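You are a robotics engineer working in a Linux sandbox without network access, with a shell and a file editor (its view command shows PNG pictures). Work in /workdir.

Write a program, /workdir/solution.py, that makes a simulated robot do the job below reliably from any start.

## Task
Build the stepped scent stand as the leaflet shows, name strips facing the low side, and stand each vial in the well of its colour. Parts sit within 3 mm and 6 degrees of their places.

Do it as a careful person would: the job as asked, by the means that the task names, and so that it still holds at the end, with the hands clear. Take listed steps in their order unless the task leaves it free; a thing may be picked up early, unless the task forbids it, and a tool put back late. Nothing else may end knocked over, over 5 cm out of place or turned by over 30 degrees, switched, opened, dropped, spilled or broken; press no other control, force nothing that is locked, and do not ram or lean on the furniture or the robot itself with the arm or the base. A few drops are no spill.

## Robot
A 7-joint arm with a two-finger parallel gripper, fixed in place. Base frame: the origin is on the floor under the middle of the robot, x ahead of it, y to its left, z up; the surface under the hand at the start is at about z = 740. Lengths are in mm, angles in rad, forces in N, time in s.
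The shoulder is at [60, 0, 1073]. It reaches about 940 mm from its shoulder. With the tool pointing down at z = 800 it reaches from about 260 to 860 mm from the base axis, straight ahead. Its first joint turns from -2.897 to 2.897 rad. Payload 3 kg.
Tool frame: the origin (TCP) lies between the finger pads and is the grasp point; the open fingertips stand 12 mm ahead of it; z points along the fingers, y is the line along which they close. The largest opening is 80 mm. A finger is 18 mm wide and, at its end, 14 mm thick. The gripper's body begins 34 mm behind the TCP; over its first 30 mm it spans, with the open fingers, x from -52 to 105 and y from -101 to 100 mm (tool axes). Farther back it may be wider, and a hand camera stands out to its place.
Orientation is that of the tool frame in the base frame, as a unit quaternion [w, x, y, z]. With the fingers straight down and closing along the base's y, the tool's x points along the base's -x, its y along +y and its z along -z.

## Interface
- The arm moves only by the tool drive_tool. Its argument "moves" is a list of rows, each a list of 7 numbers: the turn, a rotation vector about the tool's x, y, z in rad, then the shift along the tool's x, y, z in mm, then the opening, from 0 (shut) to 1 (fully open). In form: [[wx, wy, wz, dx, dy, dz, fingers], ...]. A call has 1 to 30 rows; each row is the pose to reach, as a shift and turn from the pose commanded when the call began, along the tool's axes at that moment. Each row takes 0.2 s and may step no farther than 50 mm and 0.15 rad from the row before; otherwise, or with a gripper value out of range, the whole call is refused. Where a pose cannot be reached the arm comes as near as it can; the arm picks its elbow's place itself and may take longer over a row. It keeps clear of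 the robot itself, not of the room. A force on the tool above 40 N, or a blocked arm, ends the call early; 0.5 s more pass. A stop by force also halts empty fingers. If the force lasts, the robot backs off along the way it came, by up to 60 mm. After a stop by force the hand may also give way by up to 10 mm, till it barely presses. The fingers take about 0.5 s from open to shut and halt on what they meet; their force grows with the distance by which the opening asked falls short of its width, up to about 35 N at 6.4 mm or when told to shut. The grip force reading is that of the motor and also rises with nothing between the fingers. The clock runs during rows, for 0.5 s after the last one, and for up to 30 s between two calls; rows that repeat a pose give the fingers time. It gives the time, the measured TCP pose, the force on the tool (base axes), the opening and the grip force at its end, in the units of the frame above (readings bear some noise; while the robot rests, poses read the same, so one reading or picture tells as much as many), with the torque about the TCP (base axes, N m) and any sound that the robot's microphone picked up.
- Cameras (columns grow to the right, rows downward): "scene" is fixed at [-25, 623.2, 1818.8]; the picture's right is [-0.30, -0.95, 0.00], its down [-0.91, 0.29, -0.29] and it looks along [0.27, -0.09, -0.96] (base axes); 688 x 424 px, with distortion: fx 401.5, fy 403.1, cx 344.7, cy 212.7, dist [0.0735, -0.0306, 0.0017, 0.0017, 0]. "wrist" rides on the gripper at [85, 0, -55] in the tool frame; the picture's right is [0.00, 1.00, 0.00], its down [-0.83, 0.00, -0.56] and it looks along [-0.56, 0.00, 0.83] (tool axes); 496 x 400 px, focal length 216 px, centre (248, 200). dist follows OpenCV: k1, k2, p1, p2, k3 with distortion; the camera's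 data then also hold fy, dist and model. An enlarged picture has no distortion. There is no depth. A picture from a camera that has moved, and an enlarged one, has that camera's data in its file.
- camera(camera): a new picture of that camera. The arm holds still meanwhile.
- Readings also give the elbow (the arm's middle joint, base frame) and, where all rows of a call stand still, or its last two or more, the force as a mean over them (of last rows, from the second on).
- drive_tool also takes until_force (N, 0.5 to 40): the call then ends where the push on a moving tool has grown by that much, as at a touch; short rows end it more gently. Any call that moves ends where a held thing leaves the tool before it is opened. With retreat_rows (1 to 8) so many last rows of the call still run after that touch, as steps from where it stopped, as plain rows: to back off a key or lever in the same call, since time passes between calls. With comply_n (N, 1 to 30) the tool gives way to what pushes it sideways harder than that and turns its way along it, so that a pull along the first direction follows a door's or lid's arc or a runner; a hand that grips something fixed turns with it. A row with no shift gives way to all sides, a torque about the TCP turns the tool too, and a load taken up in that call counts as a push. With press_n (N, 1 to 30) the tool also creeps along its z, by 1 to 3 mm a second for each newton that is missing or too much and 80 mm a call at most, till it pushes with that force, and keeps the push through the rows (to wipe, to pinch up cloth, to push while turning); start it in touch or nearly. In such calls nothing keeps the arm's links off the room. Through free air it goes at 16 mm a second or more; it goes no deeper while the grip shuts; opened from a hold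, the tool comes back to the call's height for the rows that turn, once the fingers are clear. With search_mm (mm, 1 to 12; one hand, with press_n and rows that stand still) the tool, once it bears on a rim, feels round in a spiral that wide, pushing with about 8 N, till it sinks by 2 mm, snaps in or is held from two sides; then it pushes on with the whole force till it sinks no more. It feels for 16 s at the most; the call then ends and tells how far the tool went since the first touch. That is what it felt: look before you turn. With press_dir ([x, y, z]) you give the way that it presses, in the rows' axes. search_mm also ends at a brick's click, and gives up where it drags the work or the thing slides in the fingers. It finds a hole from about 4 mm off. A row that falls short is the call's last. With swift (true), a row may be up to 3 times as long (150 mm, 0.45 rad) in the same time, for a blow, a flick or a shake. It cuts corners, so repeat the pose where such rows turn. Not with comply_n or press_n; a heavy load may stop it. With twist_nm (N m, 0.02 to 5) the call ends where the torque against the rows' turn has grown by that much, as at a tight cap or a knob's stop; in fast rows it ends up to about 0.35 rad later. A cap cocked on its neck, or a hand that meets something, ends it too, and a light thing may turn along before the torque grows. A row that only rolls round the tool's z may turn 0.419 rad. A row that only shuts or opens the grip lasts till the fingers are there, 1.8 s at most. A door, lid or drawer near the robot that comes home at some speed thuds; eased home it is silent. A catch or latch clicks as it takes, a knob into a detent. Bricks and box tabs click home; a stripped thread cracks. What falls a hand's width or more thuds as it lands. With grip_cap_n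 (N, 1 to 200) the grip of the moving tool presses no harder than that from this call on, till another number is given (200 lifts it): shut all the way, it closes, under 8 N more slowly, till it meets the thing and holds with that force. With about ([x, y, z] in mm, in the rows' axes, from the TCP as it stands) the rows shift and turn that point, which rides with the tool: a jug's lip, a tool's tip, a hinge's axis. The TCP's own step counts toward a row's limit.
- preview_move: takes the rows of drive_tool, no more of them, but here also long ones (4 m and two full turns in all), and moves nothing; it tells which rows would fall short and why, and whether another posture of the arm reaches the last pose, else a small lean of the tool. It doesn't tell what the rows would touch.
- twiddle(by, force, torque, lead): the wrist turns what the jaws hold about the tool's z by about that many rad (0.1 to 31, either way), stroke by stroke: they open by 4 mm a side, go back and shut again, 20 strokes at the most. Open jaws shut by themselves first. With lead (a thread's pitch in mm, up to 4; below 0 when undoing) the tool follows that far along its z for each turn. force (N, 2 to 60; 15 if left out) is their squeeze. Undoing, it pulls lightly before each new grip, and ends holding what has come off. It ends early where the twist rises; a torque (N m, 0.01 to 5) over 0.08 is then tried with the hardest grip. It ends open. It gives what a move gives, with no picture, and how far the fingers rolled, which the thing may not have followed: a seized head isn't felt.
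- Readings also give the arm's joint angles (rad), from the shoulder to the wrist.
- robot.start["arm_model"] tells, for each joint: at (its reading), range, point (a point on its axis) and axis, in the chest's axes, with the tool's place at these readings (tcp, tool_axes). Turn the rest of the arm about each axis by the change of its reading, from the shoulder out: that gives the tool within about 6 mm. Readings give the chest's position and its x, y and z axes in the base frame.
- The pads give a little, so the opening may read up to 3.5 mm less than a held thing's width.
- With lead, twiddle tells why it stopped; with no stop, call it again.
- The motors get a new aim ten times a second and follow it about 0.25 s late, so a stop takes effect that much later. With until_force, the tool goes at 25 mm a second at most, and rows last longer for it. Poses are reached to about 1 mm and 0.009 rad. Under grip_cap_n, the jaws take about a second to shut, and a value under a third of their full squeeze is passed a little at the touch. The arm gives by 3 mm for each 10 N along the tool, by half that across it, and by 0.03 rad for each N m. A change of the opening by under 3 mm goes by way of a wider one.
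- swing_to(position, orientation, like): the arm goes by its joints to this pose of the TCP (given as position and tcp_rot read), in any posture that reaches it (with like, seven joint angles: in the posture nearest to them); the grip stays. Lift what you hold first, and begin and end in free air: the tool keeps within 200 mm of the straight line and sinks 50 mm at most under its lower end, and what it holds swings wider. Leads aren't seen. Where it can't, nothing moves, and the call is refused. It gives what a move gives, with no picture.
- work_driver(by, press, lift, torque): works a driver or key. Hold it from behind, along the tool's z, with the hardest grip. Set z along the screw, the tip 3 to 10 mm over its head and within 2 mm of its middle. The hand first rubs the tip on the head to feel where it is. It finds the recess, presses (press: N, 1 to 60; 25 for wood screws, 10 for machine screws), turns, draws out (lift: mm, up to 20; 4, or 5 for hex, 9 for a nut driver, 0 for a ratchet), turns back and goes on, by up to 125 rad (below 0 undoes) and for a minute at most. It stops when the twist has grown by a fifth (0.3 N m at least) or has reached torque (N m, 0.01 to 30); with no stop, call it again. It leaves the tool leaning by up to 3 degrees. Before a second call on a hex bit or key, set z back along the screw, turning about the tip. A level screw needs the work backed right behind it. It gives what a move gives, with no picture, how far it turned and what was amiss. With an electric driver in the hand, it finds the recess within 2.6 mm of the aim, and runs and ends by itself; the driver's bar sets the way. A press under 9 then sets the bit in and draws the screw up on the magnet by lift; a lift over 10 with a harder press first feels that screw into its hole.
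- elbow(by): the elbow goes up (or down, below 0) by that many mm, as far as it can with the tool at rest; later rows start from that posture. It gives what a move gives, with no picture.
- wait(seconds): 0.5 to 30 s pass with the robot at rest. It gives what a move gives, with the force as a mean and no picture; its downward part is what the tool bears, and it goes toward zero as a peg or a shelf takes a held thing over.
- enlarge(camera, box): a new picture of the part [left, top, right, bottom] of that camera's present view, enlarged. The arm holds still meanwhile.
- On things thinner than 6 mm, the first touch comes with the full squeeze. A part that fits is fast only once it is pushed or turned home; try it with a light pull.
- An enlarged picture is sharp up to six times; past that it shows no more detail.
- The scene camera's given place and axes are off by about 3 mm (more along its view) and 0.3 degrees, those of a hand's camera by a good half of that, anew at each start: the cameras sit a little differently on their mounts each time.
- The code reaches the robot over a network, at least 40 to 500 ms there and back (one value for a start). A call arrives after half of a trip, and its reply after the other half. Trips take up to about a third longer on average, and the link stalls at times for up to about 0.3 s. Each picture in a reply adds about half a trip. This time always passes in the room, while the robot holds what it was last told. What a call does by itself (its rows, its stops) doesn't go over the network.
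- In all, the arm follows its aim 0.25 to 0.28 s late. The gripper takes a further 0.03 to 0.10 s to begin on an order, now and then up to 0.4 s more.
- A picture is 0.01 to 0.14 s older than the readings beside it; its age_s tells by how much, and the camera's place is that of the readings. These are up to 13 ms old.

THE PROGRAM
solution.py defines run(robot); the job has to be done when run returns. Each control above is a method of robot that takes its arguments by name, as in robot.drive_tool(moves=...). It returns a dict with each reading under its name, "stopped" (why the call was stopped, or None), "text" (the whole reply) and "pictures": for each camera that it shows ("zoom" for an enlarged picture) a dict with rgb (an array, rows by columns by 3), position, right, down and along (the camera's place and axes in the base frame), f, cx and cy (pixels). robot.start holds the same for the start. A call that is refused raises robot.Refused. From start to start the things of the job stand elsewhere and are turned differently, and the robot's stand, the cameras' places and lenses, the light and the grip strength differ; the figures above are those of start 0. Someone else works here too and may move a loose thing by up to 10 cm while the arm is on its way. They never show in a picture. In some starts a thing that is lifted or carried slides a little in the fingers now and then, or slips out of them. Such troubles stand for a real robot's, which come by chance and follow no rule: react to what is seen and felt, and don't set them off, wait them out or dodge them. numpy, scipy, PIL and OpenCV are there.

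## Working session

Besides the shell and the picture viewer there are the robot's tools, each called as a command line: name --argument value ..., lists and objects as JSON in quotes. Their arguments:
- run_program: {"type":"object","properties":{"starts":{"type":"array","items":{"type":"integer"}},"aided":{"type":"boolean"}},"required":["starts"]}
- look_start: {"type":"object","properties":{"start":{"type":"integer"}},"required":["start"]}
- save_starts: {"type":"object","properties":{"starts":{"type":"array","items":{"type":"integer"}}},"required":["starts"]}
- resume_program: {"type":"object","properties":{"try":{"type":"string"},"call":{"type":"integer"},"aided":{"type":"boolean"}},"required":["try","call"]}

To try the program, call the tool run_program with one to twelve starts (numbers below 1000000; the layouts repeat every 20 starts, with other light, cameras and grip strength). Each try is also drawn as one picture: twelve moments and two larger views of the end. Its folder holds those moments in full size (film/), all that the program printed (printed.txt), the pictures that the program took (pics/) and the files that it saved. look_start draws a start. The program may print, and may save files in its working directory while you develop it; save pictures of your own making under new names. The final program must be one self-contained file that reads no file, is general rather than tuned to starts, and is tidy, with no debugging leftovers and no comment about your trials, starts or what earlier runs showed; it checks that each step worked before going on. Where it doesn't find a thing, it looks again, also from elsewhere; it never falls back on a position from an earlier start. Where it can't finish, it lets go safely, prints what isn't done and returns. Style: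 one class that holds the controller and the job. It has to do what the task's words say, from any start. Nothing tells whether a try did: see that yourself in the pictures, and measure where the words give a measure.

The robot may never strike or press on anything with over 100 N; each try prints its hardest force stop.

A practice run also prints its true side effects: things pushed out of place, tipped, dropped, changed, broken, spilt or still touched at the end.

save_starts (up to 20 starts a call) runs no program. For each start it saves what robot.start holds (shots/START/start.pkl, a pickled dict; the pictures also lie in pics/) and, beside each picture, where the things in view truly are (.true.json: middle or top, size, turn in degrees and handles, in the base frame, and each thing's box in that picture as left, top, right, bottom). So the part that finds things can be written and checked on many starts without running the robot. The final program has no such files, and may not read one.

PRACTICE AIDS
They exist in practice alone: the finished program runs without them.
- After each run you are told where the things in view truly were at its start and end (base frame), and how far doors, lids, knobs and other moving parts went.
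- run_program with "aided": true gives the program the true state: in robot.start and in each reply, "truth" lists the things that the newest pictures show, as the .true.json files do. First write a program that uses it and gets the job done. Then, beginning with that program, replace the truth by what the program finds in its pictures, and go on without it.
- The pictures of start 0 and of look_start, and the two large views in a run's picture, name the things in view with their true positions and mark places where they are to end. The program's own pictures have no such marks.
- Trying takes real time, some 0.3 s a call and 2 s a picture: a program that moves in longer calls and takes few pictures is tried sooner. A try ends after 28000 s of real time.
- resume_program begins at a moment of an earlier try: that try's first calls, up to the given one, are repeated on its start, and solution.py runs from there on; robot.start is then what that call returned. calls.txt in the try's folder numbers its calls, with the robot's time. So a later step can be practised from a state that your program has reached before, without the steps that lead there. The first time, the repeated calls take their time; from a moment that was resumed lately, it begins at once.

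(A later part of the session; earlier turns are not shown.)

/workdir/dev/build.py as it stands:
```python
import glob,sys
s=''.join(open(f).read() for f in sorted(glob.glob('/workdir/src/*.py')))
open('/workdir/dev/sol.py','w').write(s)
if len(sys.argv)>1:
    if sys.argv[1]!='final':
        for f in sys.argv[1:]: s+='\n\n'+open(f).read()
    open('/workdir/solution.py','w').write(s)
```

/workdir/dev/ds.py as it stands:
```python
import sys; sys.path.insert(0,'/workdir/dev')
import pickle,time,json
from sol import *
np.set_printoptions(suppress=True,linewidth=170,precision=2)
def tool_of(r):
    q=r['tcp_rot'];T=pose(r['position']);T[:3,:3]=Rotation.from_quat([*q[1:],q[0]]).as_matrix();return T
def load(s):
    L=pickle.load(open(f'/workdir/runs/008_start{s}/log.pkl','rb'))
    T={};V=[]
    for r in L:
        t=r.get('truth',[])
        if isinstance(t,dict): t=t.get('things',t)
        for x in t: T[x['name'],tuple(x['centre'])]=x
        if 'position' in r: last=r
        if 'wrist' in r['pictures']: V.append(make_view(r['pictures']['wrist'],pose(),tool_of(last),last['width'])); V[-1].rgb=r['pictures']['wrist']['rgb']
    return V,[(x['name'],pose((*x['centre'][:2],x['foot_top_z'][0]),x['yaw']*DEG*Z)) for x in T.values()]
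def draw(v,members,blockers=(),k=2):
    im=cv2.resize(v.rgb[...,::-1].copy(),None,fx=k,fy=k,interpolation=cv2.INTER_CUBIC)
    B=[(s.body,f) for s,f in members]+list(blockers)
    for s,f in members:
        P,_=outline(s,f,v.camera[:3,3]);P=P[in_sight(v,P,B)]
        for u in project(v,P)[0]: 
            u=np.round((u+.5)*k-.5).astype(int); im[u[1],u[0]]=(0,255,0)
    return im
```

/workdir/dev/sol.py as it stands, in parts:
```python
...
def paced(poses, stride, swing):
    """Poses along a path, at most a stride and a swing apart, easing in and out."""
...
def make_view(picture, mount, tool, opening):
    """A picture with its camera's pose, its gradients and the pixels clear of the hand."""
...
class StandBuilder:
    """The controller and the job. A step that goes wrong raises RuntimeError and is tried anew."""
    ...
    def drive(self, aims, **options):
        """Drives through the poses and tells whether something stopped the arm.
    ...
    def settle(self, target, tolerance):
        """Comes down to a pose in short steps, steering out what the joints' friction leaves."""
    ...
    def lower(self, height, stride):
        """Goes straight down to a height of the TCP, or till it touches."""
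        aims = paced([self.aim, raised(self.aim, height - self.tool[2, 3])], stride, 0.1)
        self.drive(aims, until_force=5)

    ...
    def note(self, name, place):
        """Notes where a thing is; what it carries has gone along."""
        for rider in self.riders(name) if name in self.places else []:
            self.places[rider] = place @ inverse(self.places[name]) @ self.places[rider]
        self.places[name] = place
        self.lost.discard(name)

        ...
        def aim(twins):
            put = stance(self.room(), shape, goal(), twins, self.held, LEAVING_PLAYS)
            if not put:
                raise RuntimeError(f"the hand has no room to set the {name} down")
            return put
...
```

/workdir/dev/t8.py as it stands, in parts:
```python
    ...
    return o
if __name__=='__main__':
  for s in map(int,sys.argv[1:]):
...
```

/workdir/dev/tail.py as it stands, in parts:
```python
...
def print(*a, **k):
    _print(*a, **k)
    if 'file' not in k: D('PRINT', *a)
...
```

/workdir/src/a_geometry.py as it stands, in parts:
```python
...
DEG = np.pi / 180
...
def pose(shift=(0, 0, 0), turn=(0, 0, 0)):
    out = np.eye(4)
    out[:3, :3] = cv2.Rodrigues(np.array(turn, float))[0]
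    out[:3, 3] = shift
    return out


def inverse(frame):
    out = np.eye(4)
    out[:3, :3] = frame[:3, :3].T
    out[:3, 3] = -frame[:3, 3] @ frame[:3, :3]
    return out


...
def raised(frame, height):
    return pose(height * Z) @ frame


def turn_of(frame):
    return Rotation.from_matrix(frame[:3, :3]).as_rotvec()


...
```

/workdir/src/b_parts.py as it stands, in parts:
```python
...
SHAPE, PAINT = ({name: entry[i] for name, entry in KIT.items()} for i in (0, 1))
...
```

run_program --starts '[0,2,8,11]'

```text
start 0: the program ran to its end; ended at 778 s after 528 calls; force stops 0; side effects: so musk is still touched; picture: runs/010_start0/film.png
truly, at the start (base frame, mm): slotted base middle [425.0, 536.0, 751.0], turned 52.0 degrees; stepped cheek middle [571.0, 470.0, 799.0], turned -49.0 degrees; stepped cheek middle [613.0, 422.0, 799.0], turned -49.0 degrees; base note shelf middle [175.0, 742.0, 748.0], turned 59.0 degrees; brown scent vial middle [533.0, 245.0, 772.0], turned -130.0 degrees; red scent vial middle [421.0, 316.0, 772.0], turned 63.0 degrees; black scent vial middle [243.0, 492.0, 772.0], turned -18.0 degrees; heart note shelf middle [45.0, 799.0, 748.0], turned -111.0 degrees; pink scent vial middle [635.0, 349.0, 772.0], turned 64.0 degrees; purple scent vial middle [491.0, 267.0, 772.0], turned -28.0 degrees; blue scent vial middle [561.0, 280.0, 772.0], turned 102.0 degrees; top note shelf middle [309.0, 662.0, 748.0], turned 38.0 degrees; yellow scent vial middle [723.0, 375.0, 772.0], turned -34.0 degrees; orange scent vial middle [368.0, 362.0, 772.0], turned -95.0 degrees; green scent vial middle [625.0, 282.0, 772.0], turned -109.0 degrees; cheek rack middle [592.0, 446.0, 749.0], turned -49.0 degrees
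truly, at the end (base frame, mm): slotted base middle [425.0, 536.0, 751.0], turned 52.0 degrees; stepped cheek middle [482.0, 609.0, 805.0], turned 52.0 degrees; stepped cheek middle [369.0, 464.0, 805.0], turned 52.0 degrees; base note shelf middle [465.0, 506.0, 784.0], turned 52.0 degrees; red scent vial middle [421.0, 316.0, 772.0], turned 63.0 degrees; black scent vial middle [497.0, 547.0, 823.0], turned -158.0 degrees; heart note shelf middle [425.0, 536.0, 818.0], turned 52.0 degrees; pink scent vial middle [394.0, 495.0, 847.0], turned -3.0 degrees; purple scent vial middle [426.0, 536.0, 847.0], turned -81.0 degrees; blue scent vial middle [458.0, 578.0, 847.0], turned 34.0 degrees; top note shelf middle [385.0, 567.0, 852.0], turned 52.0 degrees; yellow scent vial middle [354.0, 527.0, 881.0], turned 4.0 degrees; orange scent vial middle [385.0, 568.0, 881.0], turned -89.0 degrees; green scent vial middle [418.0, 609.0, 881.0], turned -70.0 degrees; cheek rack middle [592.0, 446.0, 749.0], turned -49.0 degrees; leaflet middle [595.0, 757.0, 873.0], turned -46.0 degrees
At the first cheek: the first cheek does not go in.
At the first cheek: the first cheek does not go in.
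At the first cheek: the first cheek does not go in.
At the first cheek: the first cheek does not go in.
At the first cheek: the first cheek does not go in.
At the first cheek: the first cheek does not go in.
At the first cheek: the first cheek does not go in.
At the purple vial: the purple vial does not go in.
At the black vial: the black vial does not go in.
At the black vial: the black vial does not go in.
At the black vial: the black vial does not go in.
At the black vial: the black vial does not go in.
At the black vial: the black vial does not go in.
At the black vial: the black vial does not go in.
At the black vial: the black vial does not go in.
At the black vial: the black vial does not go in.
At the black vial: the black vial does not go in.
At the black vial: the black vial does not go in.

start 2: the program ran to its end; ended at 973 s after 653 calls; force stops 0; side effects: none; picture: runs/010_start2/film.png
truly, at the start (base frame, mm): slotted base middle [436.0, 414.0, 751.0], turned 53.0 degrees; stepped cheek middle [594.0, 258.0, 799.0], turned -46.0 degrees; stepped cheek middle [639.0, 212.0, 799.0], turned -46.0 degrees; base note shelf middle [249.0, 580.0, 748.0], turned 51.0 degrees; brown scent vial middle [547.0, 41.0, 772.0], turned -119.0 degrees; red scent vial middle [296.0, 273.0, 772.0], turned -17.0 degrees; black scent vial middle [160.0, 429.0, 772.0], turned -105.0 degrees; heart note shelf middle [46.0, 630.0, 748.0], turned -123.0 degrees; pink scent vial middle [478.0, 111.0, 772.0], turned -146.0 degrees; purple scent vial middle [378.0, 235.0, 772.0], turned -50.0 degrees; blue scent vial middle [464.0, 7.0, 772.0], turned -132.0 degrees; top note shelf middle [305.0, 487.0, 748.0], turned 44.0 degrees; yellow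 scent vial middle [566.0, 311.0, 772.0], turned 167.0 degrees; orange scent vial middle [621.0, 109.0, 772.0], turned -94.0 degrees; green scent vial middle [560.0, -12.0, 772.0], turned 143.0 degrees; votive middle [-44.0, 677.0, 754.0], turned -45.0 degrees
truly, at the end (base frame, mm): slotted base middle [436.0, 414.0, 751.0], turned 53.0 degrees; stepped cheek middle [492.0, 488.0, 805.0], turned 53.0 degrees; stepped cheek middle [381.0, 340.0, 805.0], turned 53.0 degrees; base note shelf middle [477.0, 384.0, 784.0], turned 53.0 degrees; brown scent vial middle [446.0, 342.0, 813.0], turned -157.0 degrees; red scent vial middle [476.0, 384.0, 813.0], turned -69.0 degrees; black scent vial middle [507.0, 426.0, 813.0], turned 158.0 degrees; heart note shelf middle [437.0, 413.0, 818.0], turned 53.0 degrees; pink scent vial middle [406.0, 372.0, 847.0], turned 161.0 degrees; purple scent vial middle [436.0, 413.0, 847.0], turned -131.0 degrees; blue scent vial middle [468.0, 455.0, 847.0], turned -169.0 degrees; top note shelf middle [397.0, 444.0, 852.0], turned 53.0 degrees; yellow scent vial middle [366.0, 403.0, 881.0], turned -169.0 degrees; orange scent vial middle [397.0, 445.0, 881.0], turned -56.0 degrees; green scent vial middle [428.0, 486.0, 881.0], turned -149.0 degrees; leaflet middle [685.0, 565.0, 873.0], turned -45.0 degrees
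At the heart note shelf: the heart note shelf slipped out.
At the pink vial: the pink vial does not go in.
At the brown vial: not seen where it was: yellow vial.
At the yellow vial: the yellow vial cannot be got at.
At the yellow vial: the arm did not get through.
At the yellow vial: the arm did not get through.
At the yellow vial: the arm did not get through.
At the yellow vial: the arm did not get through.
At the yellow vial: the arm did not get through.
At the yellow vial: the arm did not get through.
At the yellow vial: the arm did not get through.
At the yellow vial: the arm did not get through.

start 8: the program ran to its end; ended at 1104 s after 755 calls; force stops 0; side effects: none; picture: runs/010_start8/film.png
truly, at the start (base frame, mm): slotted base middle [577.0, 390.0, 751.0], turned 53.0 degrees; stepped cheek middle [749.0, 270.0, 799.0], turned -31.0 degrees; stepped cheek middle [804.0, 237.0, 799.0], turned -31.0 degrees; base note shelf middle [358.0, 547.0, 748.0], turned 54.0 degrees; brown scent vial middle [525.0, 206.0, 772.0], turned 86.0 degrees; red scent vial middle [668.0, -28.0, 772.0], turned 103.0 degrees; black scent vial middle [338.0, 303.0, 772.0], turned -93.0 degrees; heart note shelf middle [240.0, 662.0, 748.0], turned -146.0 degrees; pink scent vial middle [450.0, 290.0, 772.0], turned -169.0 degrees; purple scent vial middle [694.0, 14.0, 772.0], turned -22.0 degrees; blue scent vial middle [392.0, 282.0, 772.0], turned 145.0 degrees; top note shelf middle [441.0, 507.0, 748.0], turned 49.0 degrees; yellow scent vial middle [443.0, 234.0, 772.0], turned 44.0 degrees; orange scent vial middle [615.0, 174.0, 772.0], turned -60.0 degrees; green scent vial middle [346.0, 395.0, 772.0], turned -113.0 degrees
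truly, at the end (base frame, mm): slotted base middle [577.0, 390.0, 751.0], turned 53.0 degrees; stepped cheek middle [522.0, 317.0, 805.0], turned 53.0 degrees; stepped cheek middle [632.0, 464.0, 805.0], turned 53.0 degrees; base note shelf middle [617.0, 360.0, 784.0], turned 53.0 degrees; brown scent vial middle [525.0, 206.0, 772.0], turned 86.0 degrees; red scent vial middle [616.0, 361.0, 813.0], turned 83.0 degrees; black scent vial middle [647.0, 402.0, 813.0], turned -172.0 degrees; heart note shelf middle [578.0, 390.0, 818.0], turned 53.0 degrees; pink scent vial middle [546.0, 349.0, 847.0], turned -70.0 degrees; purple scent vial middle [578.0, 390.0, 847.0], turned -71.0 degrees; blue scent vial middle [609.0, 432.0, 847.0], turned 65.0 degrees; top note shelf middle [537.0, 420.0, 852.0], turned 53.0 degrees; yellow scent vial middle [506.0, 379.0, 881.0], turned 53.0 degrees; orange scent vial middle [537.0, 421.0, 881.0], turned -35.0 degrees; green scent vial middle [568.0, 463.0, 881.0], turned -135.0 degrees; votive middle [98.0, 677.0, 754.0], turned -45.0 degrees
truly, parts that move: gift box right side turns from 90 (shut) to 0 (open) degrees: 0 at the start, 0 to 0 on the way, 0 at the end; gift box right front ear turns from 90 (shut) to 0 (open) degrees: 0 at the start, 0 to 0 on the way, 0 at the end; gift box right back ear turns from 90 (shut) to 0 (open) degrees: 0 at the start, 0 to 0 on the way, 0 at the end
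At the first cheek: the first cheek does not go in.
At the first cheek: the first cheek does not go in.
At the heart note shelf: not seen where it was: heart note shelf.
At the red vial: the red vial does not go in.
At the red vial: not seen where it was: black vial.
At the black vial: the black vial cannot be got at.
At the black vial: the black vial cannot be got at.
At the black vial: the black vial cannot be got at.
At the black vial: the black vial cannot be got at.
At the black vial: the black vial cannot be got at.
At the black vial: the black vial cannot be got at.
At the black vial: the black vial cannot be got at.
At the black vial: the black vial cannot be got at.
At the black vial: the black vial cannot be got at.

start 11: the program ran to its end; ended at 771 s after 597 calls; force stops 0; side effects: none; picture: runs/010_start11/film.png
truly, at the start (base frame, mm): slotted base middle [593.0, 394.0, 751.0], turned -67.0 degrees; stepped cheek middle [722.0, 241.0, 799.0], turned -54.0 degrees; stepped cheek middle [760.0, 189.0, 799.0], turned -54.0 degrees; base note shelf middle [391.0, 577.0, 748.0], turned 45.0 degrees; brown scent vial middle [455.0, 235.0, 772.0], turned 168.0 degrees; red scent vial middle [411.0, 287.0, 772.0], turned 114.0 degrees; black scent vial middle [720.0, 48.0, 772.0], turned -42.0 degrees; heart note shelf middle [288.0, 619.0, 748.0], turned -118.0 degrees; pink scent vial middle [845.0, 176.0, 772.0], turned -80.0 degrees; purple scent vial middle [608.0, 62.0, 772.0], turned -92.0 degrees; blue scent vial middle [513.0, 146.0, 772.0], turned 112.0 degrees; top note shelf middle [366.0, 440.0, 748.0], turned 40.0 degrees; yellow scent vial middle [441.0, 169.0, 772.0], turned -114.0 degrees; orange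 scent vial middle [555.0, 178.0, 772.0], turned -177.0 degrees; green scent vial middle [664.0, -26.0, 772.0], turned 128.0 degrees; votive middle [98.0, 677.0, 754.0], turned -45.0 degrees
truly, at the end (base frame, mm): slotted base middle [593.0, 394.0, 751.0], turned -67.0 degrees; stepped cheek middle [557.0, 478.0, 805.0], turned -67.0 degrees; stepped cheek middle [629.0, 309.0, 805.0], turned -67.0 degrees; base note shelf middle [548.0, 374.0, 784.0], turned -67.0 degrees; brown scent vial middle [528.0, 422.0, 813.0], turned 25.0 degrees; red scent vial middle [548.0, 374.0, 813.0], turned -58.0 degrees; black scent vial middle [568.0, 327.0, 813.0], turned -19.0 degrees; heart note shelf middle [593.0, 393.0, 818.0], turned -67.0 degrees; pink scent vial middle [572.0, 441.0, 847.0], turned -57.0 degrees; purple scent vial middle [592.0, 393.0, 847.0], turned 111.0 degrees; blue scent vial middle [613.0, 346.0, 847.0], turned -61.0 degrees; top note shelf middle [640.0, 413.0, 852.0], turned -67.0 degrees; yellow scent vial middle [619.0, 462.0, 881.0], turned -78.0 degrees; orange scent vial middle [640.0, 414.0, 881.0], turned -169.0 degrees; green scent vial middle [661.0, 366.0, 881.0], turned 148.0 degrees; leaflet middle [712.0, 665.0, 873.0], turned -47.0 degrees
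At the second cheek: the second cheek does not go in.
At the second cheek: the second cheek does not go in.
At the green vial: the green vial does not go in.
At the green vial: the green vial does not go in.
At the green vial: the green vial does not go in.
At the orange vial: the orange vial does not go in.
At the orange vial: the orange vial does not go in.
At the black vial: the black vial does not go in.
At the black vial: the black vial does not go in.
At the black vial: the black vial does not go in.
At the black vial: the black vial does not go in.
At the black vial: the black vial does not go in.
At the black vial: the black vial does not go in.
At the black vial: the black vial does not go in.
At the red vial: the red vial does not go in.
At the red vial: the red vial does not go in.
At the brown vial: the brown vial does not sit right.
At the brown vial: the brown vial does not go in.
At the brown vial: the brown vial does not go in.
At the brown vial: the brown vial does not go in.
```

```bash
cd /workdir && cat > dev/puts.sh <<'EOF'
#!/bin/bash
# compact log of placements
awk '/TAKE/{p=0;print} /PUT/{p=1} p&&/settled/{s=$0} p&&/fit pic/{f=$4" "$5} p&&/lowered/{print "   ",s,"|",$3,$4,$5,$6,$7,$8,$9,$10,"| fit",f}' $1/dbg.txt | sed 's/  */ /g;s/\[ /[/g;s/settled//;s/True//'
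EOF
chmod +x dev/puts.sh; dev/puts.sh runs/010_start0 | cut -c1-110; dev/puts.sh runs/010_start11 | cut -c1-110 | tail -32; grep -B4 -m1 "PRINT.*not seen" runs/010_start2/dbg.txt | cut -c1-150;  grep -B3 -m2 "PRINT.*not get thr" runs/010_start2/dbg.txt | cut -c1-250; grep -B6 -A12 -m1 "PRINT.*slipped" runs/010_start2/dbg.txt | cut -c1-200; tail -qn1 runs/010*/dbg.txt
```

```text
23 TAKE second cheek cost 1.6 [0. 50. 91.] tilt 0 0 open 33
 46  4 [-0.2 -0.4 0.2] [-0.1 -0. 0.2] | None over 5.4 [0.1 1.2 -14.8] [-0.1 | fit 0.80 117
50 TAKE first cheek cost 0.6 [0. 36. 87.] tilt 0 0 open 33
 74  7 [-0.4 -0.2 0.2] [0.3 0.1 -0. ] | None over 16.0 [1.3 -0.6 -4.2] [-0.1 | fit 0.66 131
 85  5 [-0.2 0.2 0.3] [-0.1 -0.1 -0.1] | None over 14.0 [-0.1 0.4 -6.3] [-0. -0.1 | fit 0.68 137
 94  3 [-0.4 0.1 -0.8] [0.1 -0.1 -0. ] | None over 14.2 [0.3 -0.2 -5. ] | fit 0.67 132
 104  4 [-0.3 0.2 0.2] [-0.1 -0. 0.1] | None over 16.5 [0.2 -0.2 -3.7] [0. | fit 0.68 131
 117  7 [0.1 -0.2 0.3] [-0.1 -0.1 0. ] | None over 15.2 [1.2 -0.1 -5.1] [-0. | fit 0.68 131
 130  7 [0.1 0.7 0.4] [-0. -0. -0.] | None over 13.6 [0.1 -0.1 -6.8] [| fit 0.66 135
 140  4 [-0.1 0.4 -0.3] [0.3 -0.1 0.1] | None over 16.1 [-0.5 0.3 -3.6] [-0. -0.1 | fit 0.68 135
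 149  3 [-0.2 -0.3 0.2] [-0.2 -0.1 -0.1] | None over 5.9 [0.6 -0.3 -14.3] [| fit 0.72 132
153 TAKE base note shelf cost 0.0 [0. 0. 14.] tilt 0 0 open 68
 176  6 [-0.4 0.4 0.4] [0.1 -0.2 0.1] | None over 5.3 [0.3 -0.8 -19.1] [| fit 0.70 245
180 TAKE heart note shelf cost 1.6 [0.5 0. 14.5] tilt 10 10 open 68
 203  3 [-0.3 0.1 0.8] [0.2 0.2 -0.3] | None over 5.7 [-0.3 1. -19.1] [-0. | fit 0.76 220
207 TAKE top note shelf cost 0.1 [0. 0. 14.] tilt 0 0 open 68
 228  4 [0.2 0.4 0.2] [-0.2 0.1 0.1] | None over 5.4 [-0.6 -0.3 -18.8] [| fit 0.66 239
232 TAKE green vial cost 0.0 [0. 0. 57.] tilt 0 0 open 45
 256  7 [0.2 -0.2 0.2] [0.1 -0.3 0.1] | None over 6.7 [-0.3 1. -13.5] [| fit 0.62 86
260 TAKE orange vial cost 0.0 [0. 0. 57.] tilt 0 0 open 45
 281  4 [0.1 0.2 -0.7] [-0.2 0.2 0.1] | None over 6.9 [-0.7 -0.1 -12.4] [-0.1 | fit 0.67 87
285 TAKE yellow vial cost 0.0 [0. 0. 57.] tilt 0 0 open 45
 307  6 [0.3 0.4 -0.4] [0.2 -0. 0.2] | None over 6.5 [0. 0.2 -13.1] [-0.1 | fit 0.59 87
311 TAKE blue vial cost 0.8 [0. 0. 57.] tilt 0 0 open 45
 332  4 [0.3 -0.2 -0.6] [0. -0.2 -0.1] | None over 6.1 [-0.2 1. -13.3] [0. | fit 0.25 90
336 TAKE purple vial cost 1.2 [0. 0. 57.] tilt 0 0 open 45
 359  7 [-0.1 0.3 0.1] [-0. -0. -0.3] | None over 18.3 [-0. -0.6 -1.8] [0. 0. | fit 0.19 89
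 372  7 [-0.6 -0.2 0.6] [0.3 -0.3 -0.1] | None over 7.2 [-0.6 0. -13.4] [-0. | fit 0.18 85
376 TAKE pink vial cost 0.9 [0. 0. 57.] tilt 0 0 open 45
 399  7 [-0.1 -0.6 -0.4] [-0. -0.2 -0. ] | None over 6.4 [0.5 0.7 -13.2] [| fit 0.19 91
403 TAKE black vial cost 3.7 [-0.8 0. 56.9] tilt 15 15 open 45
 423  3 [-0.4 0.3 -0. ] [-0. 0. -0.2] | None over 14.5 [-1.4 -0.1 -5.5] [0. 0.1 | fit 0.52 79
 436  7 [-0.2 0.5 -0.1] [-0.3 0.3 -0. ] | None over 13.9 [-1. -0.1 -6. ] [| fit 0.56 79
 447  5 [-0.1 0. 0.3] [-0. 0.1 -0. ] | None over 13.6 [-1.7 0. -6.7] [0.1 0.1 | fit 0.58 81
 459  6 [0. -0.4 0.8] [0.1 0.2 0.2] | None over 16.5 [0. 0.3 -4.3] [0. | fit 0.52 80
 469  4 [0.2 -0. 0. ] [0.1 0.1 -0.2] | None over 15.1 [-0.7 0.4 -4.9] [0. 0. | fit 0.57 80
 482  7 [0.3 -0.1 0.9] [-0.1 -0.3 -0.1] | None over 16.6 [0.9 -1.1 -4.3] [0. | fit 0.57 81
 495  7 [-0.3 0.6 0.9] [0.1 0.4 0.3] | None over 15.4 [-0.7 0. -5.5] [0. 0. | fit 0.55 79
 506  5 [-0.2 0.4 -0.8] [0.1 0.1 0. ] | None over 14.1 [-1.3 0. -5.1] [0. 0. | fit 0.56 81
 515  3 [-0. -0.1 0.1] [0.1 0.1 0.1] | None over 15.1 [-0.5 0.3 -5. ] [| fit 0.55 80
 527  6 [-0.4 0.2 1. ] [0.1 0.1 0.1] | None over 15.2 [-0.3 0.5 -5.8] [-0.1 0.1 | fit 0.55 80
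232 TAKE orange vial cost 0.0 [0. 0. 57.] tilt 0 0 open 45
 252  4 [0.1 -0.3 0.2] [0.3 -0.2 -0.1] | None over 15.2 [-0.3 -0.2 -5. ] [0. | fit 0.64 87
 261  3 [-0.1 0.1 -0.1] [0.3 -0.2 0. ] | None over 15.3 [-0.5 0. -4.6] [0. 0. | fit 0.63 85
 274  7 [-0. -0.3 0.4] [0.2 0. -0.3] | None over 7.2 [-0.5 0.3 -13.2] [0. | fit 0.65 86
278 TAKE yellow vial cost 0.0 [0. 0. 57.] tilt 0 0 open 45
 299  4 [-0. -0.3 0.6] [-0.2 0.2 0.1] | None over 6.9 [-1.1 0.3 -13.7] [0. | fit 0.60 87
303 TAKE blue vial cost 0.6 [0. 0. 57.] tilt 0 0 open 45
 323  3 [-0.4 0.1 0.4] [0.1 0. -0.3] | None over 7.4 [0.3 0.8 -13. ] | fit 0.23 90
327 TAKE purple vial cost 0.8 [0.3 0. 57. ] tilt 5 5 open 45
 351  5 [-0.1 -0.1 -0.1] [-0.1 -0. 0.2] | None over 7.4 [0.7 0.1 -12.5] [| fit 0.19 90
355 TAKE pink vial cost 1.8 [-0.5 0. 57. ] tilt 10 10 open 45
 376  3 [0. -0. -0.2] [0.2 0. -0.3] | None over 6.9 [0.1 -0.3 -12.9] [| fit 0.45 76
380 TAKE black vial cost 3.1 [0.8 0. 56.9] tilt 15 15 open 45
 403  4 [0.4 0.1 0.3] [0.1 -0.2 0.1] | None over 16.5 [-0.1 -0.5 -3.8] [0. 0. | fit 0.58 90
 413  4 [0.2 -0.4 0.1] [-0.2 -0. 0.2] | None over 16.9 [0.5 0.7 -3.2] [0. | fit 0.55 90
 423  4 [-0.4 -0.2 -0.1] [0.1 0.1 0.1] | None over 16.8 [0.4 0.3 -3.1] [-0. | fit 0.54 91
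 434  5 [0.1 -0.5 0.1] [-0.2 -0.2 0.1] | None over 16.2 [-0.2 -0.1 -3.9] [-0.1 0.1 | fit 0.53 91
 443  3 [-0.2 0.3 0.4] [-0.1 0. -0.2] | None over 16.8 [0.3 -0.6 -3.6] [0. | fit 0.57 90
 452  3 [0.2 -0.4 -0.4] [-0.2 -0.1 -0.2] | None over 16.6 [-0.5 0.2 -3. ] [0. | fit 0.55 90
 461  3 [-0.1 -0.1 -0.3] [0.2 -0. -0.2] | None over 15.7 [-0.3 -0.6 -4. ] [0. | fit 0.55 90
 471  4 [0.2 -0.2 -0.2] [-0. 0.2 0.1] | None over 7.2 [-1.3 0.3 -12.6] [-0.1 | fit 0.54 90
475 TAKE red vial cost 4.1 [0.8 0. 60.9] tilt 15 15 open 45
 496  3 [0.4 -0.2 0.1] [0.1 0.1 -0.3] | None over 16.4 [-0.6 0. -3.7] [0. 0. | fit 0.59 90
 505  3 [0. 0.2 0.1] [-0.2 0.2 0. ] | None over 15.2 [-0.5 -0.4 -4.9] [-0. 0.1 | fit 0.59 90
 514  3 [0.5 0.1 -0.6] [-0.2 0.1 0.2] | None over 7.2 [-1.6 0. -12.2] [| fit 0.57 90
518 TAKE brown vial cost 4.0 [0.8 0. 60.9] tilt 15 15 open 45
 540  4 [0.3 -0.3 0.6] [-0.1 0.2 0.1] | None over 8.0 [-0.2 -0.1 -12.6] [0. | fit 0.56 93
544 TAKE brown vial cost 4.0 [0.8 0. 60.9] tilt 15 15 open 45
 565  3 [-0.4 -0. 0.2] [-0.2 -0.1 0.1] | None over 17.3 [0.6 0.8 -2.9] [0. | fit 0.54 93
 575  4 [-0.3 0.4 -0.8] [-0. 0.2 0. ] | None over 16.8 [0. 0. -2.4] [0. | fit 0.53 94
 584  3 [-0.3 0.3 -0.3] [-0. -0.3 -0.2] | None over 17.2 [-0.3 0.1 -2.5] [0. 0. | fit 0.50 94
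 593  3 [-0.3 -0.1 0.4] [-0.1 -0.1 -0.1] | None over 7.6 [0. 0.4 -12.8] [0. | fit 0.51 93
398   ex look purple vial [435.8 413.1 815.5] 0.48 82 paint 0.95/19 [ 0.2  0.2 -0. ] [-0.  0. -0.]
398   ex look pink vial [405.4 371.9 816.7] 0.43 101 paint 0.95/20 [-4.2  1.9  0. ] [ 0. -0. -0.]
398   ex look orange vial [396.5 444.1 849.5] 0.48 49 paint 0.00/0 [ 0.3 -0.6  0. ] [-0. -0.  0.]
398   ex look yellow vial [370.8 402.4 850.8] 0.26 125 paint 0.70/20 [-2.2  1.1 -0. ] [-0. -0. -0.]
398 PRINT At the brown vial: not seen where it was: yellow vial.
488    . drive 10  [661.4, 218.5, 1049.2] F [-0.3, 0.7, -0.7] w 79.3 q [2.53, -0.6, -1.96, 1.7, -0.59, 1.24, 0.36] t 736.5  
490    . drive 10  [550.3, 412.1, 1048.8] F [-0.2, 0.7, 0.2] w 79.3 q [2.86, -0.65, -1.91, 1.7, -0.64, 1.27, 0.39] t 739.4  
492    . drive 10  [515.0, 450.6, 1050.4] F [0.9, 0.3, -0.6] w 79.3 q [2.86, -0.99, -1.61, 1.66, -0.99, 1.48, 0.56] t 741.1  
492 PRINT At the yellow vial: the arm did not get through.
--
511    . drive 10  [662.3, 218.8, 1050.1] F [-1.1, 0.1, 0.9] w 79.3 q [2.46, -0.79, -1.77, 1.68, -0.8, 1.36, 0.47] t 769.6  
513    . drive 10  [549.7, 410.3, 1048.9] F [-0.6, 0.7, -0.1] w 79.3 q [2.79, -0.81, -1.75, 1.69, -0.82, 1.35, 0.48] t 772.6  
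515    . drive 10  [510.6, 452.3, 1049.8] F [0.2, 0.4, -0.5] w 79.3 q [2.86, -1.05, -1.56, 1.66, -1.06, 1.53, 0.58] t 774.4  
515 PRINT At the yellow vial: the arm did not get through.
108   lowered None over 0.1 [ -0.2   0.1 -24.5] [ 0.2 -0.  -0. ]
109   ex look heart note shelf [ 45.5 629.2 739.3] 0.53 282 paint 1.00/8 [-0.  -0.3  0. ] [-0.   0.  -0.1]
110    . drive 2  [46.2, 629.5, 752.7] F [0.3, -0.5, 0.2] w 43.6 q [1.32, 0.78, 0.27, 1.85, -0.35, 0.57, -2.32] t 182.6  
111    . drive 11  [46.9, 629.0, 843.3] F [-0.3, 0.5, -0.5] w 43.6 q [1.27, 0.59, 0.34, 1.9, -0.28, 0.7, -2.37] t 185.5  
111 PUT heart note shelf [435.2 413.9 809.3]
112    . drive 22  [170.0, 601.0, 901.5] F [1.8, 0.4, -0.3] w 0.1 q [1.2, 0.41, 0.2, 1.99, -0.11, 0.75, -1.83] t 188.6 stopped in row 12: the held thing left the tool; the commanded pose is now the me
112 PRINT At the heart note shelf: the heart note shelf slipped out.
113    . drive 8  [167.7, 601.1, 939.3] F [-1.1, 0.1, -1.1] w 0.1 q [1.19, 0.35, 0.22, 1.97, -0.1, 0.83, -1.84] t 190.8  
114    . drive 21  [255.7, 579.0, 970.0] F [0.7, -0.8, 0.1] w 80.2 q [1.3, 0.3, -0.06, 1.95, 0.03, 0.9, -0.02] t 195.7  
116    . drive 7  [157.7, 531.7, 969.3] F [0.0, 0.1, -0.3] w 80.2 q [1.36, 0.11, 0.03, 2.22, -0.0, 0.82, -0.0] t 198.1  
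118    . drive 7  [79.8, 610.7, 968.6] F [-0.7, 0.4, -0.5] w 80.2 q [1.49, 0.3, 0.05, 1.95, -0.02, 0.9, 0.02] t 200.4  
119   ex search heart note shelf [172.6 600.5 901.5] 0.03 506 paint 0.07/43 [ 2.6 -0.5 -0. ] [-0.  -0.  -0.1]
119   ex search heart note shelf [100.6 621.5 739.3] 0.76 843 paint 1.00/57 [0.6 0.5 0. ] [-0.  -0.   0.2]
119   ex search heart note shelf [305.5 487.5 739.3] 0.78 638 paint 0.00/22 [-0.5  0.5  0. ] [0. 0. 0.]
119   ex search heart note shelf [ 58.6 590.9 739.3] 0.48 875 paint 0.75/52 [-1.4 -0.1  0. ] [-0.  -0.   0.2]
119   ex search heart note shelf [343.  523.9 739.3] 0.53 661 paint 0.00/25 [1.  0.9 0. ] [0. 0. 0.]
119   ex search heart note shelf [268.2 451.4 739.3] 0.60 523 paint 0.00/17 [-1.8 -1.6  0. ] [ 0.  0. -0.]
119   ex search heart note shelf [142.9 652.3 739.3] 0.48 759 paint 0.58/57 [0.9 1.3 0. ] [-0.  -0.   0.1]
119   ex search heart note shelf [380.5 560.2 739.3] 0.36 587 paint 0.00/27 [0.5 3.2 0. ] [0. 0. 2.]
528 END real 583 cpu 45
597 END real 585 cpu 48
653 END real 637 cpu 52
755 END real 720 cpu 64
```

```bash
cd /workdir && cat > dev/rv.py <<'EOF'
# overlay of the believed state on logged pictures: rv.py run out zoom n1 n2 ...
from ds import *
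def run_log(d):
    LOG,ST=pickle.load(open(d+'/log.pkl','rb'))
    return LOG,{s[0]:Record(n=s[0],places=s[1],held=s[2],mount=s[3],tool=s[4],width=s[5],floor=s[6],lost=s[7],done=s[8]) for s in ST}
def view_at(LOG,S):
    p=LOG[S.n][2]['pictures'];p=p.get('wrist') or p['zoom'];v=make_view(p,S.mount,S.tool,S.width);v.rgb=p['rgb'];return v
def overlay(LOG,ST,n,k=2):
    n=max(m for m in ST if m<=n);S=ST[n];v=view_at(LOG,S)
    nx=[m for m in ST if m>n];P=ST[min(nx)].places if nx else S.places
    M=[(SHAPE[a],f) for a,f in S.places.items() if a not in S.lost]
    if S.held:M.append((SHAPE[S.held[0]],S.tool@inverse(S.held[1])))
    im=draw(v,M,k=k);cv2.putText(im,str(n),(5,25),0,.8,(255,255,255),2);return im
if __name__=='__main__':
    LOG,ST=run_log(sys.argv[1]);k=int(sys.argv[2]);I=[overlay(LOG,ST,int(n),k) for n in sys.argv[3:]]
    c=2 if k>1 else 3
    while len(I)%c and len(I)>c:I.append(I[0]*0)
    cv2.imwrite('/workdir/view/a.png',np.vstack([np.hstack(I[i:i+c]) for i in range(0,len(I),c)]))
EOF
python3 dev/rv.py runs/010_start0 2 85 281 359 423
```

```text
(no output)
```

View /workdir/view/a.png

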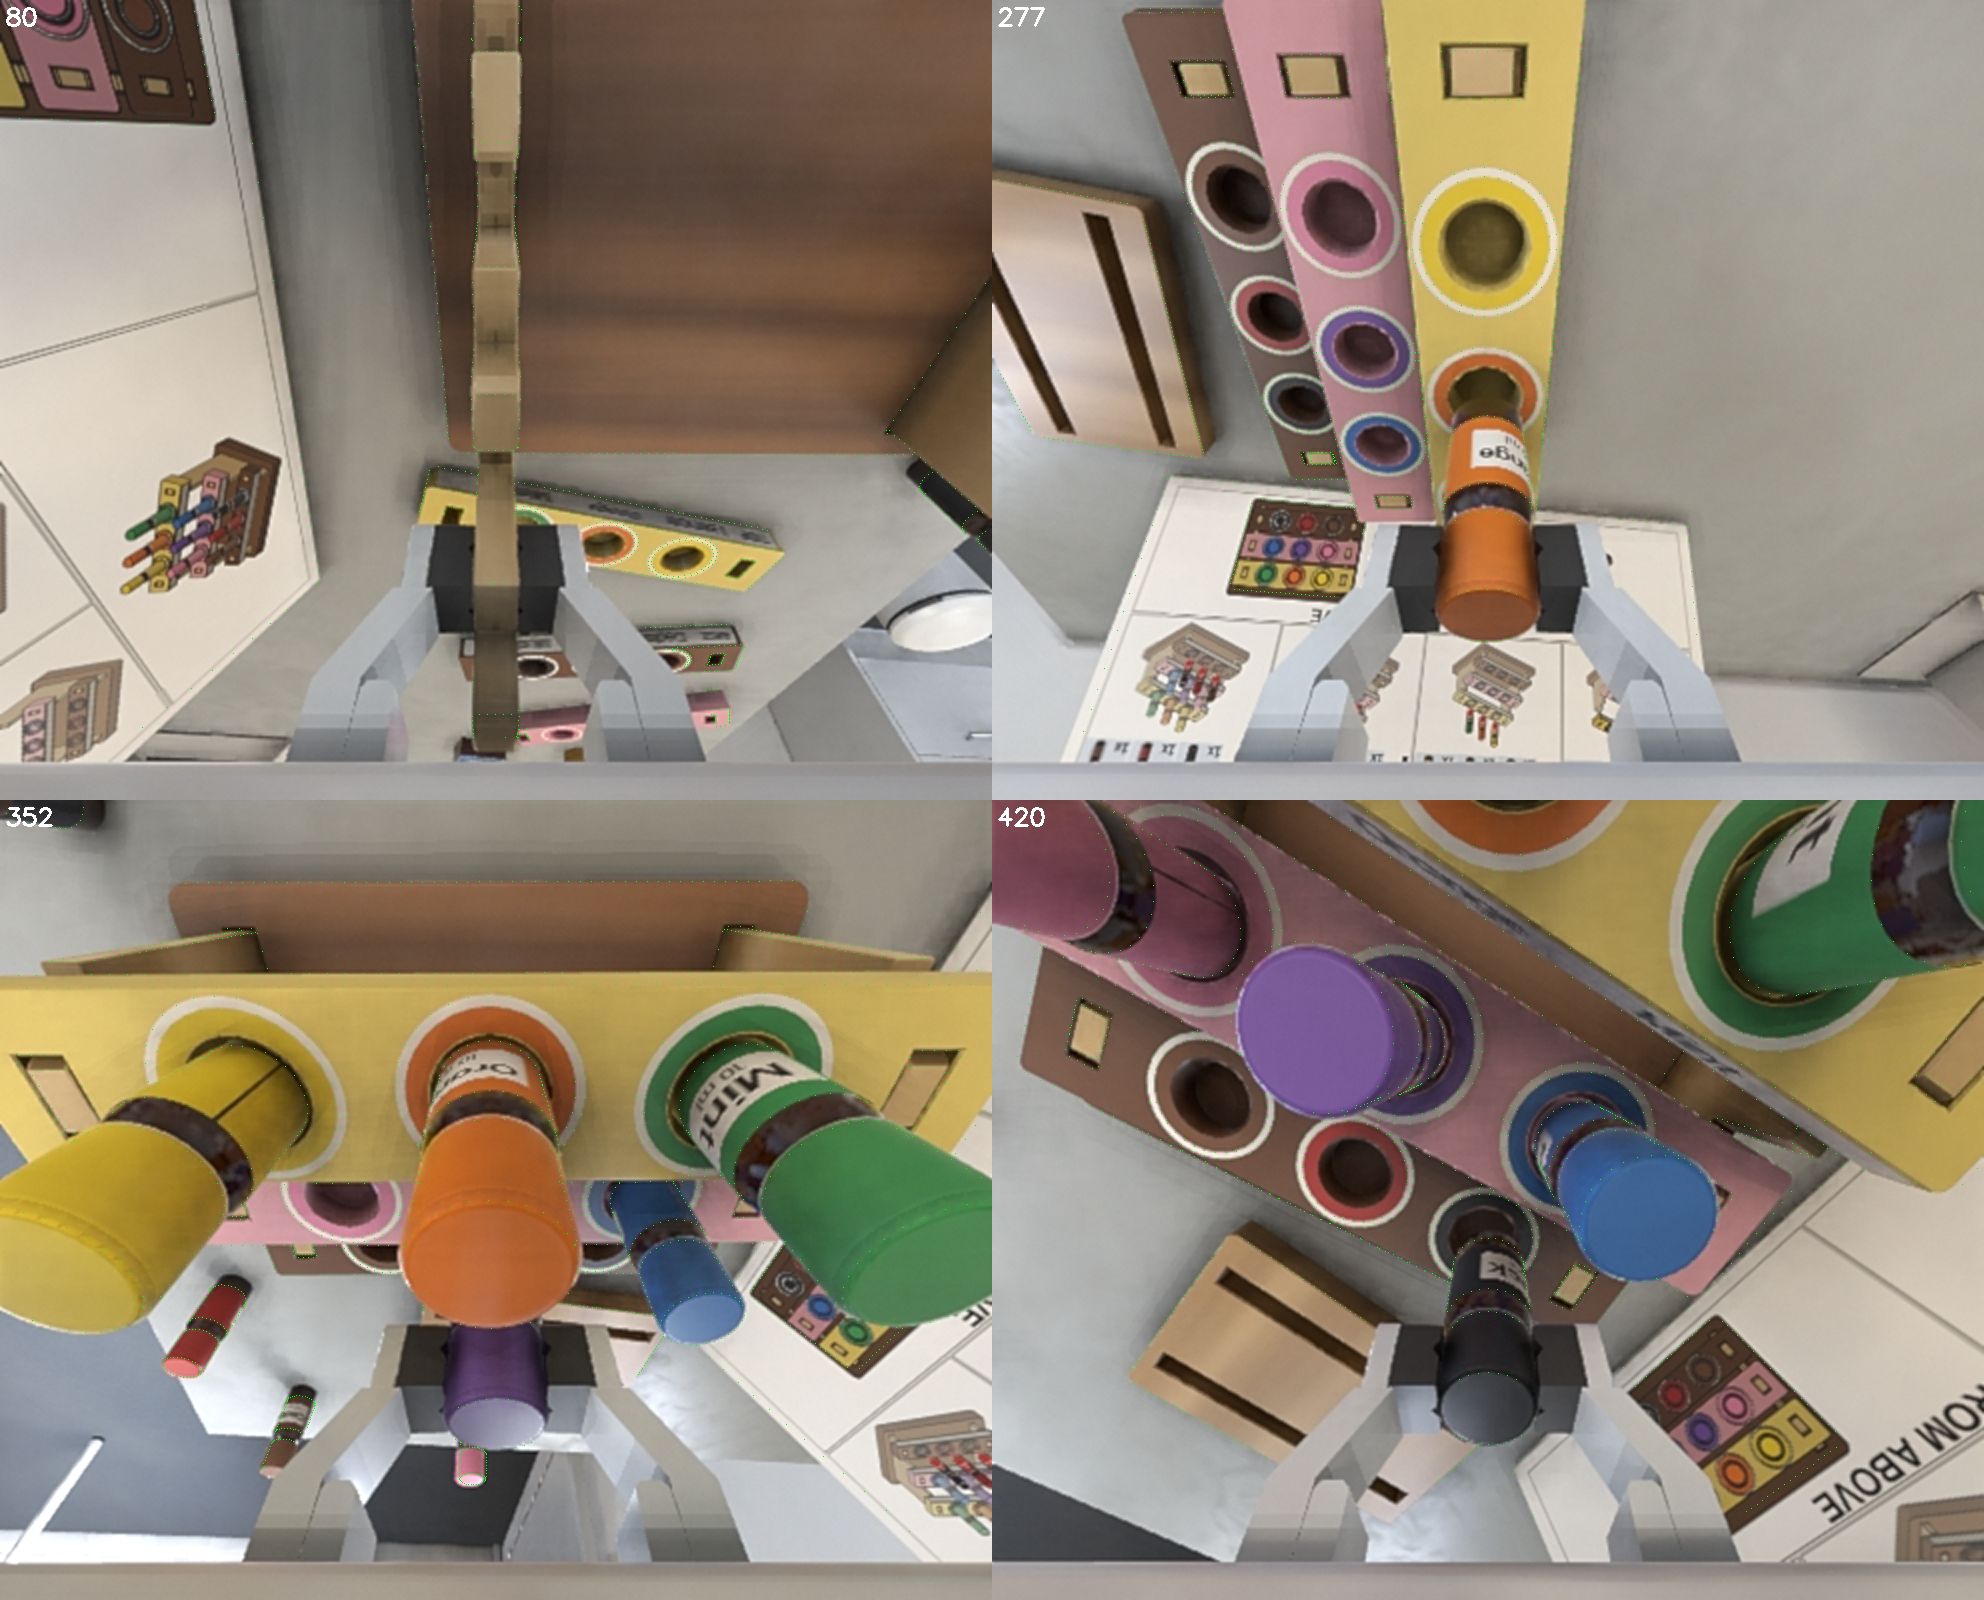

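```bash
cd /workdir && cat > dev/x1.py <<'EOF'
def run(robot):
    np.set_printoptions(suppress=True, precision=1)
    last = {}
    class P:
        start = {**robot.start, 'arm_model': {'point': [0, [60, 0, 0]]}}
        def drive_tool(s, **kw):
            r = robot.drive_tool(**kw); last.update(r); return r
    B = StandBuilder(P()); B.opening = 0
    T = B.tool.copy(); B.lower(T[2, 3] - 20, 2); S = B.tool.copy(); print('seat', (S - T)[:3, 3])
    H = T[2, 3] - S[2, 3]
    for off in ((1, 0), (0, -1.4), (-1.9, 0), (0, 2.6)):
        for m in ('plain', 'comply', 'own', 'search'):
            B.drive(paced([B.aim, raised(B.aim, S[2, 3] + H + 3 - B.aim[2, 3])], 4, .1))
            B.settle(pose((*off, H)) @ S, .4); t0 = last['time']; note = ''
            down = paced([B.aim, raised(B.aim, -H - 5)], 2, .1)
            if m == 'plain': B.drive(down, until_force=14)
            if m == 'comply': B.drive(down, until_force=10, comply_n=1.5)
            if m == 'search':
                B.drive([B.aim] * 3, press_n=8, search_mm=3, press_dir=(-B.aim[2, :3]).tolist()); note = last['stopped'] or last['text'][:150]
            if m == 'own':
                B.drive([B.aim] * 3); F0 = np.array(last['wrist_force']); F = 0 * F0
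                for i in range(9):
                    B.drive([pose((*(F[:2] / 6).clip(-1, 1), -np.clip((9 - F[2]) * .3, 0, 2.7))) @ B.aim] * 3)
                    F = np.array(last['wrist_force']) - F0; note += ' %s' % F.round().astype(int)
            print(off, m, (B.tool - S)[:3, 3], turn_of(B.tool @ inverse(S)) / DEG, '%.0fs' % (last['time'] - t0), note[:170])
EOF
python3 dev/build.py dev/x1.py; sed -n '44,47p;279,282p' runs/010_start0/calls.txt | cut -c1-100
```

```text
44 90.6 s drive_tool
45 91.6 s drive_tool
46 92.6 s drive_tool
47 95.3 s drive_tool
279 430.7 s drive_tool
280 431.7 s drive_tool
281 432.8 s drive_tool
282 435.3 s drive_tool
```

resume_program --try "010_start0" --call 45

```text
start 0: the program ran to its end; ended at 330 s after 145 calls; force stops 0; side effects: so cheek1 is still touched; picture: runs/011_start0/film.png
truly, at the start (base frame, mm): slotted base middle [425.0, 536.0, 751.0], turned 52.0 degrees; stepped cheek middle [571.0, 470.0, 799.0], turned -49.0 degrees; stepped cheek middle [613.0, 422.0, 799.0], turned -49.0 degrees; base note shelf middle [175.0, 742.0, 748.0], turned 59.0 degrees; brown scent vial middle [533.0, 245.0, 772.0], turned -130.0 degrees; red scent vial middle [421.0, 316.0, 772.0], turned 63.0 degrees; black scent vial middle [243.0, 492.0, 772.0], turned -18.0 degrees; heart note shelf middle [45.0, 799.0, 748.0], turned -111.0 degrees; pink scent vial middle [635.0, 349.0, 772.0], turned 64.0 degrees; purple scent vial middle [491.0, 267.0, 772.0], turned -28.0 degrees; blue scent vial middle [561.0, 280.0, 772.0], turned 102.0 degrees; top note shelf middle [309.0, 662.0, 748.0], turned 38.0 degrees; yellow scent vial middle [723.0, 375.0, 772.0], turned -34.0 degrees; orange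 scent vial middle [368.0, 362.0, 772.0], turned -95.0 degrees; green scent vial middle [625.0, 282.0, 772.0], turned -109.0 degrees; cheek rack middle [592.0, 446.0, 749.0], turned -49.0 degrees
truly, at the end (base frame, mm): slotted base middle [426.0, 535.0, 751.0], turned 52.0 degrees; stepped cheek middle [571.0, 470.0, 799.0], turned -49.0 degrees; stepped cheek middle [370.0, 465.0, 811.0], turned 52.0 degrees; base note shelf middle [175.0, 742.0, 748.0], turned 59.0 degrees; brown scent vial middle [533.0, 245.0, 772.0], turned -130.0 degrees; black scent vial middle [243.0, 492.0, 772.0], turned -18.0 degrees; heart note shelf middle [45.0, 799.0, 748.0], turned -111.0 degrees; pink scent vial middle [635.0, 349.0, 772.0], turned 64.0 degrees; purple scent vial middle [491.0, 267.0, 772.0], turned -28.0 degrees; blue scent vial middle [561.0, 280.0, 772.0], turned 102.0 degrees; top note shelf middle [309.0, 662.0, 748.0], turned 38.0 degrees; yellow scent vial middle [723.0, 375.0, 772.0], turned -34.0 degrees; orange scent vial middle [368.0, 362.0, 772.0], turned -95.0 degrees; green scent vial middle [625.0, 282.0, 772.0], turned -109.0 degrees; cheek rack middle [592.0, 446.0, 749.0], turned -49.0 degrees; leaflet middle [595.0, 757.0, 873.0], turned -46.0 degrees
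seat [ -0.1   0.9 -13.8]
(1, 0) plain [-2.3  3.3  2.9] [-0.5  0.   0. ] 3s 
(1, 0) comply [0.9 0.1 1.5] [-0.3 -0.4  0. ] 2s 
(1, 0) own [-0.5  0.   1.2] [ 0.1 -0.4 -0. ] 14s  [-1 -2  2] [-1 -2  0] [0 0 0] [-2 -1  0] [ 0 -1  1] [-1  0  6] [-1 -1  9] [-2  0  9] [-2 -1  9]
(1, 0) search [-0.3  2.9  0.2] [-0.2  0.4  0. ] 18s time: 159.2
position: [328.4, 498.1, 842.0]
tcp_rot: [0.004, 0.947, -0.321, -0.006]
wrist_force: [-6.5, -0.9, 6.4]
mean force: [-1.53, -1.07, 6.91]
mo
(0, -1.4) plain [ 0.4 -0.8  0.4] [-0.  -0.  -0.1] 3s 
(0, -1.4) comply [ 0.8 -1.1  0.3] [-0.  -0.  -0.1] 3s 
(0, -1.4) own [0.  0.4 0.3] [ 0.1 -0.  -0.1] 14s  [1 0 0] [0 1 0] [0 1 0] [0 0 0] [1 0 1] [ 1 -1  9] [1 0 4] [ 0 -3  9] [0 0 6]
(0, -1.4) search [ 2.4 -1.6 -0.3] [0.2 0.2 0.6] 18s time: 219.3
position: [331.1, 493.6, 841.5]
tcp_rot: [0.0, 0.949, -0.316, -0.005]
wrist_force: [-4.8, 3.1, 6.1]
mean force: [-0.31, 0.0, 6.92]
moment:
(-1.9, 0) plain [-0.9 -0.2 -0.5] [ 0.1 -0.1 -0. ] 3s 
(-1.9, 0) comply [-2.3  0.2 -0.6] [0.6 0.  0.1] 3s 
(-1.9, 0) own [-1.8 -0.1 -0.5] [ 0.7 -0.1 -0. ] 14s  [ 0 -1  1] [ 1 -1  0] [1 0 1] [ 0 -2  1] [ 0 -2  1] [ 0 -1  5] [ 0 -1  5] [-2 -1 10] [ 1 -1  7]
(-1.9, 0) search [-3.1  1.8 -1.5] [-0.  -0.5 -0.6] 18s time: 279.7
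position: [325.6, 497.0, 840.3]
tcp_rot: [0.0, 0.945, -0.326, 0.001]
wrist_force: [6.0, -4.3, 8.3]
mean force: [0.83, -0.81, 6.94]
moment:
(0, 2.6) plain [-1.8  2.7 -2. ] [-0.4 -0.1 -0.3] 3s 
(0, 2.6) comply [1.2 2.9 9.8] [ 0.2  0.2 -0. ] 2s 
(0, 2.6) own [-1.1  1.2 -2.2] [-0.2 -0.3 -0.3] 14s  [-2 -1  0] [-1 -1  1] [-2 -1  0] [-3 -2  2] [-2 -1  1] [-1 -1  1] [-2  0  4] [-2 -1  8] [ 0 -1  7]
(0, 2.6) search [-1.2  3.5 -2.1] [-1.6  0.7 -0.5] 3s stopped in row 3: it sank and bears again, or is held from two sides; the commanded pose is now the measured one
```

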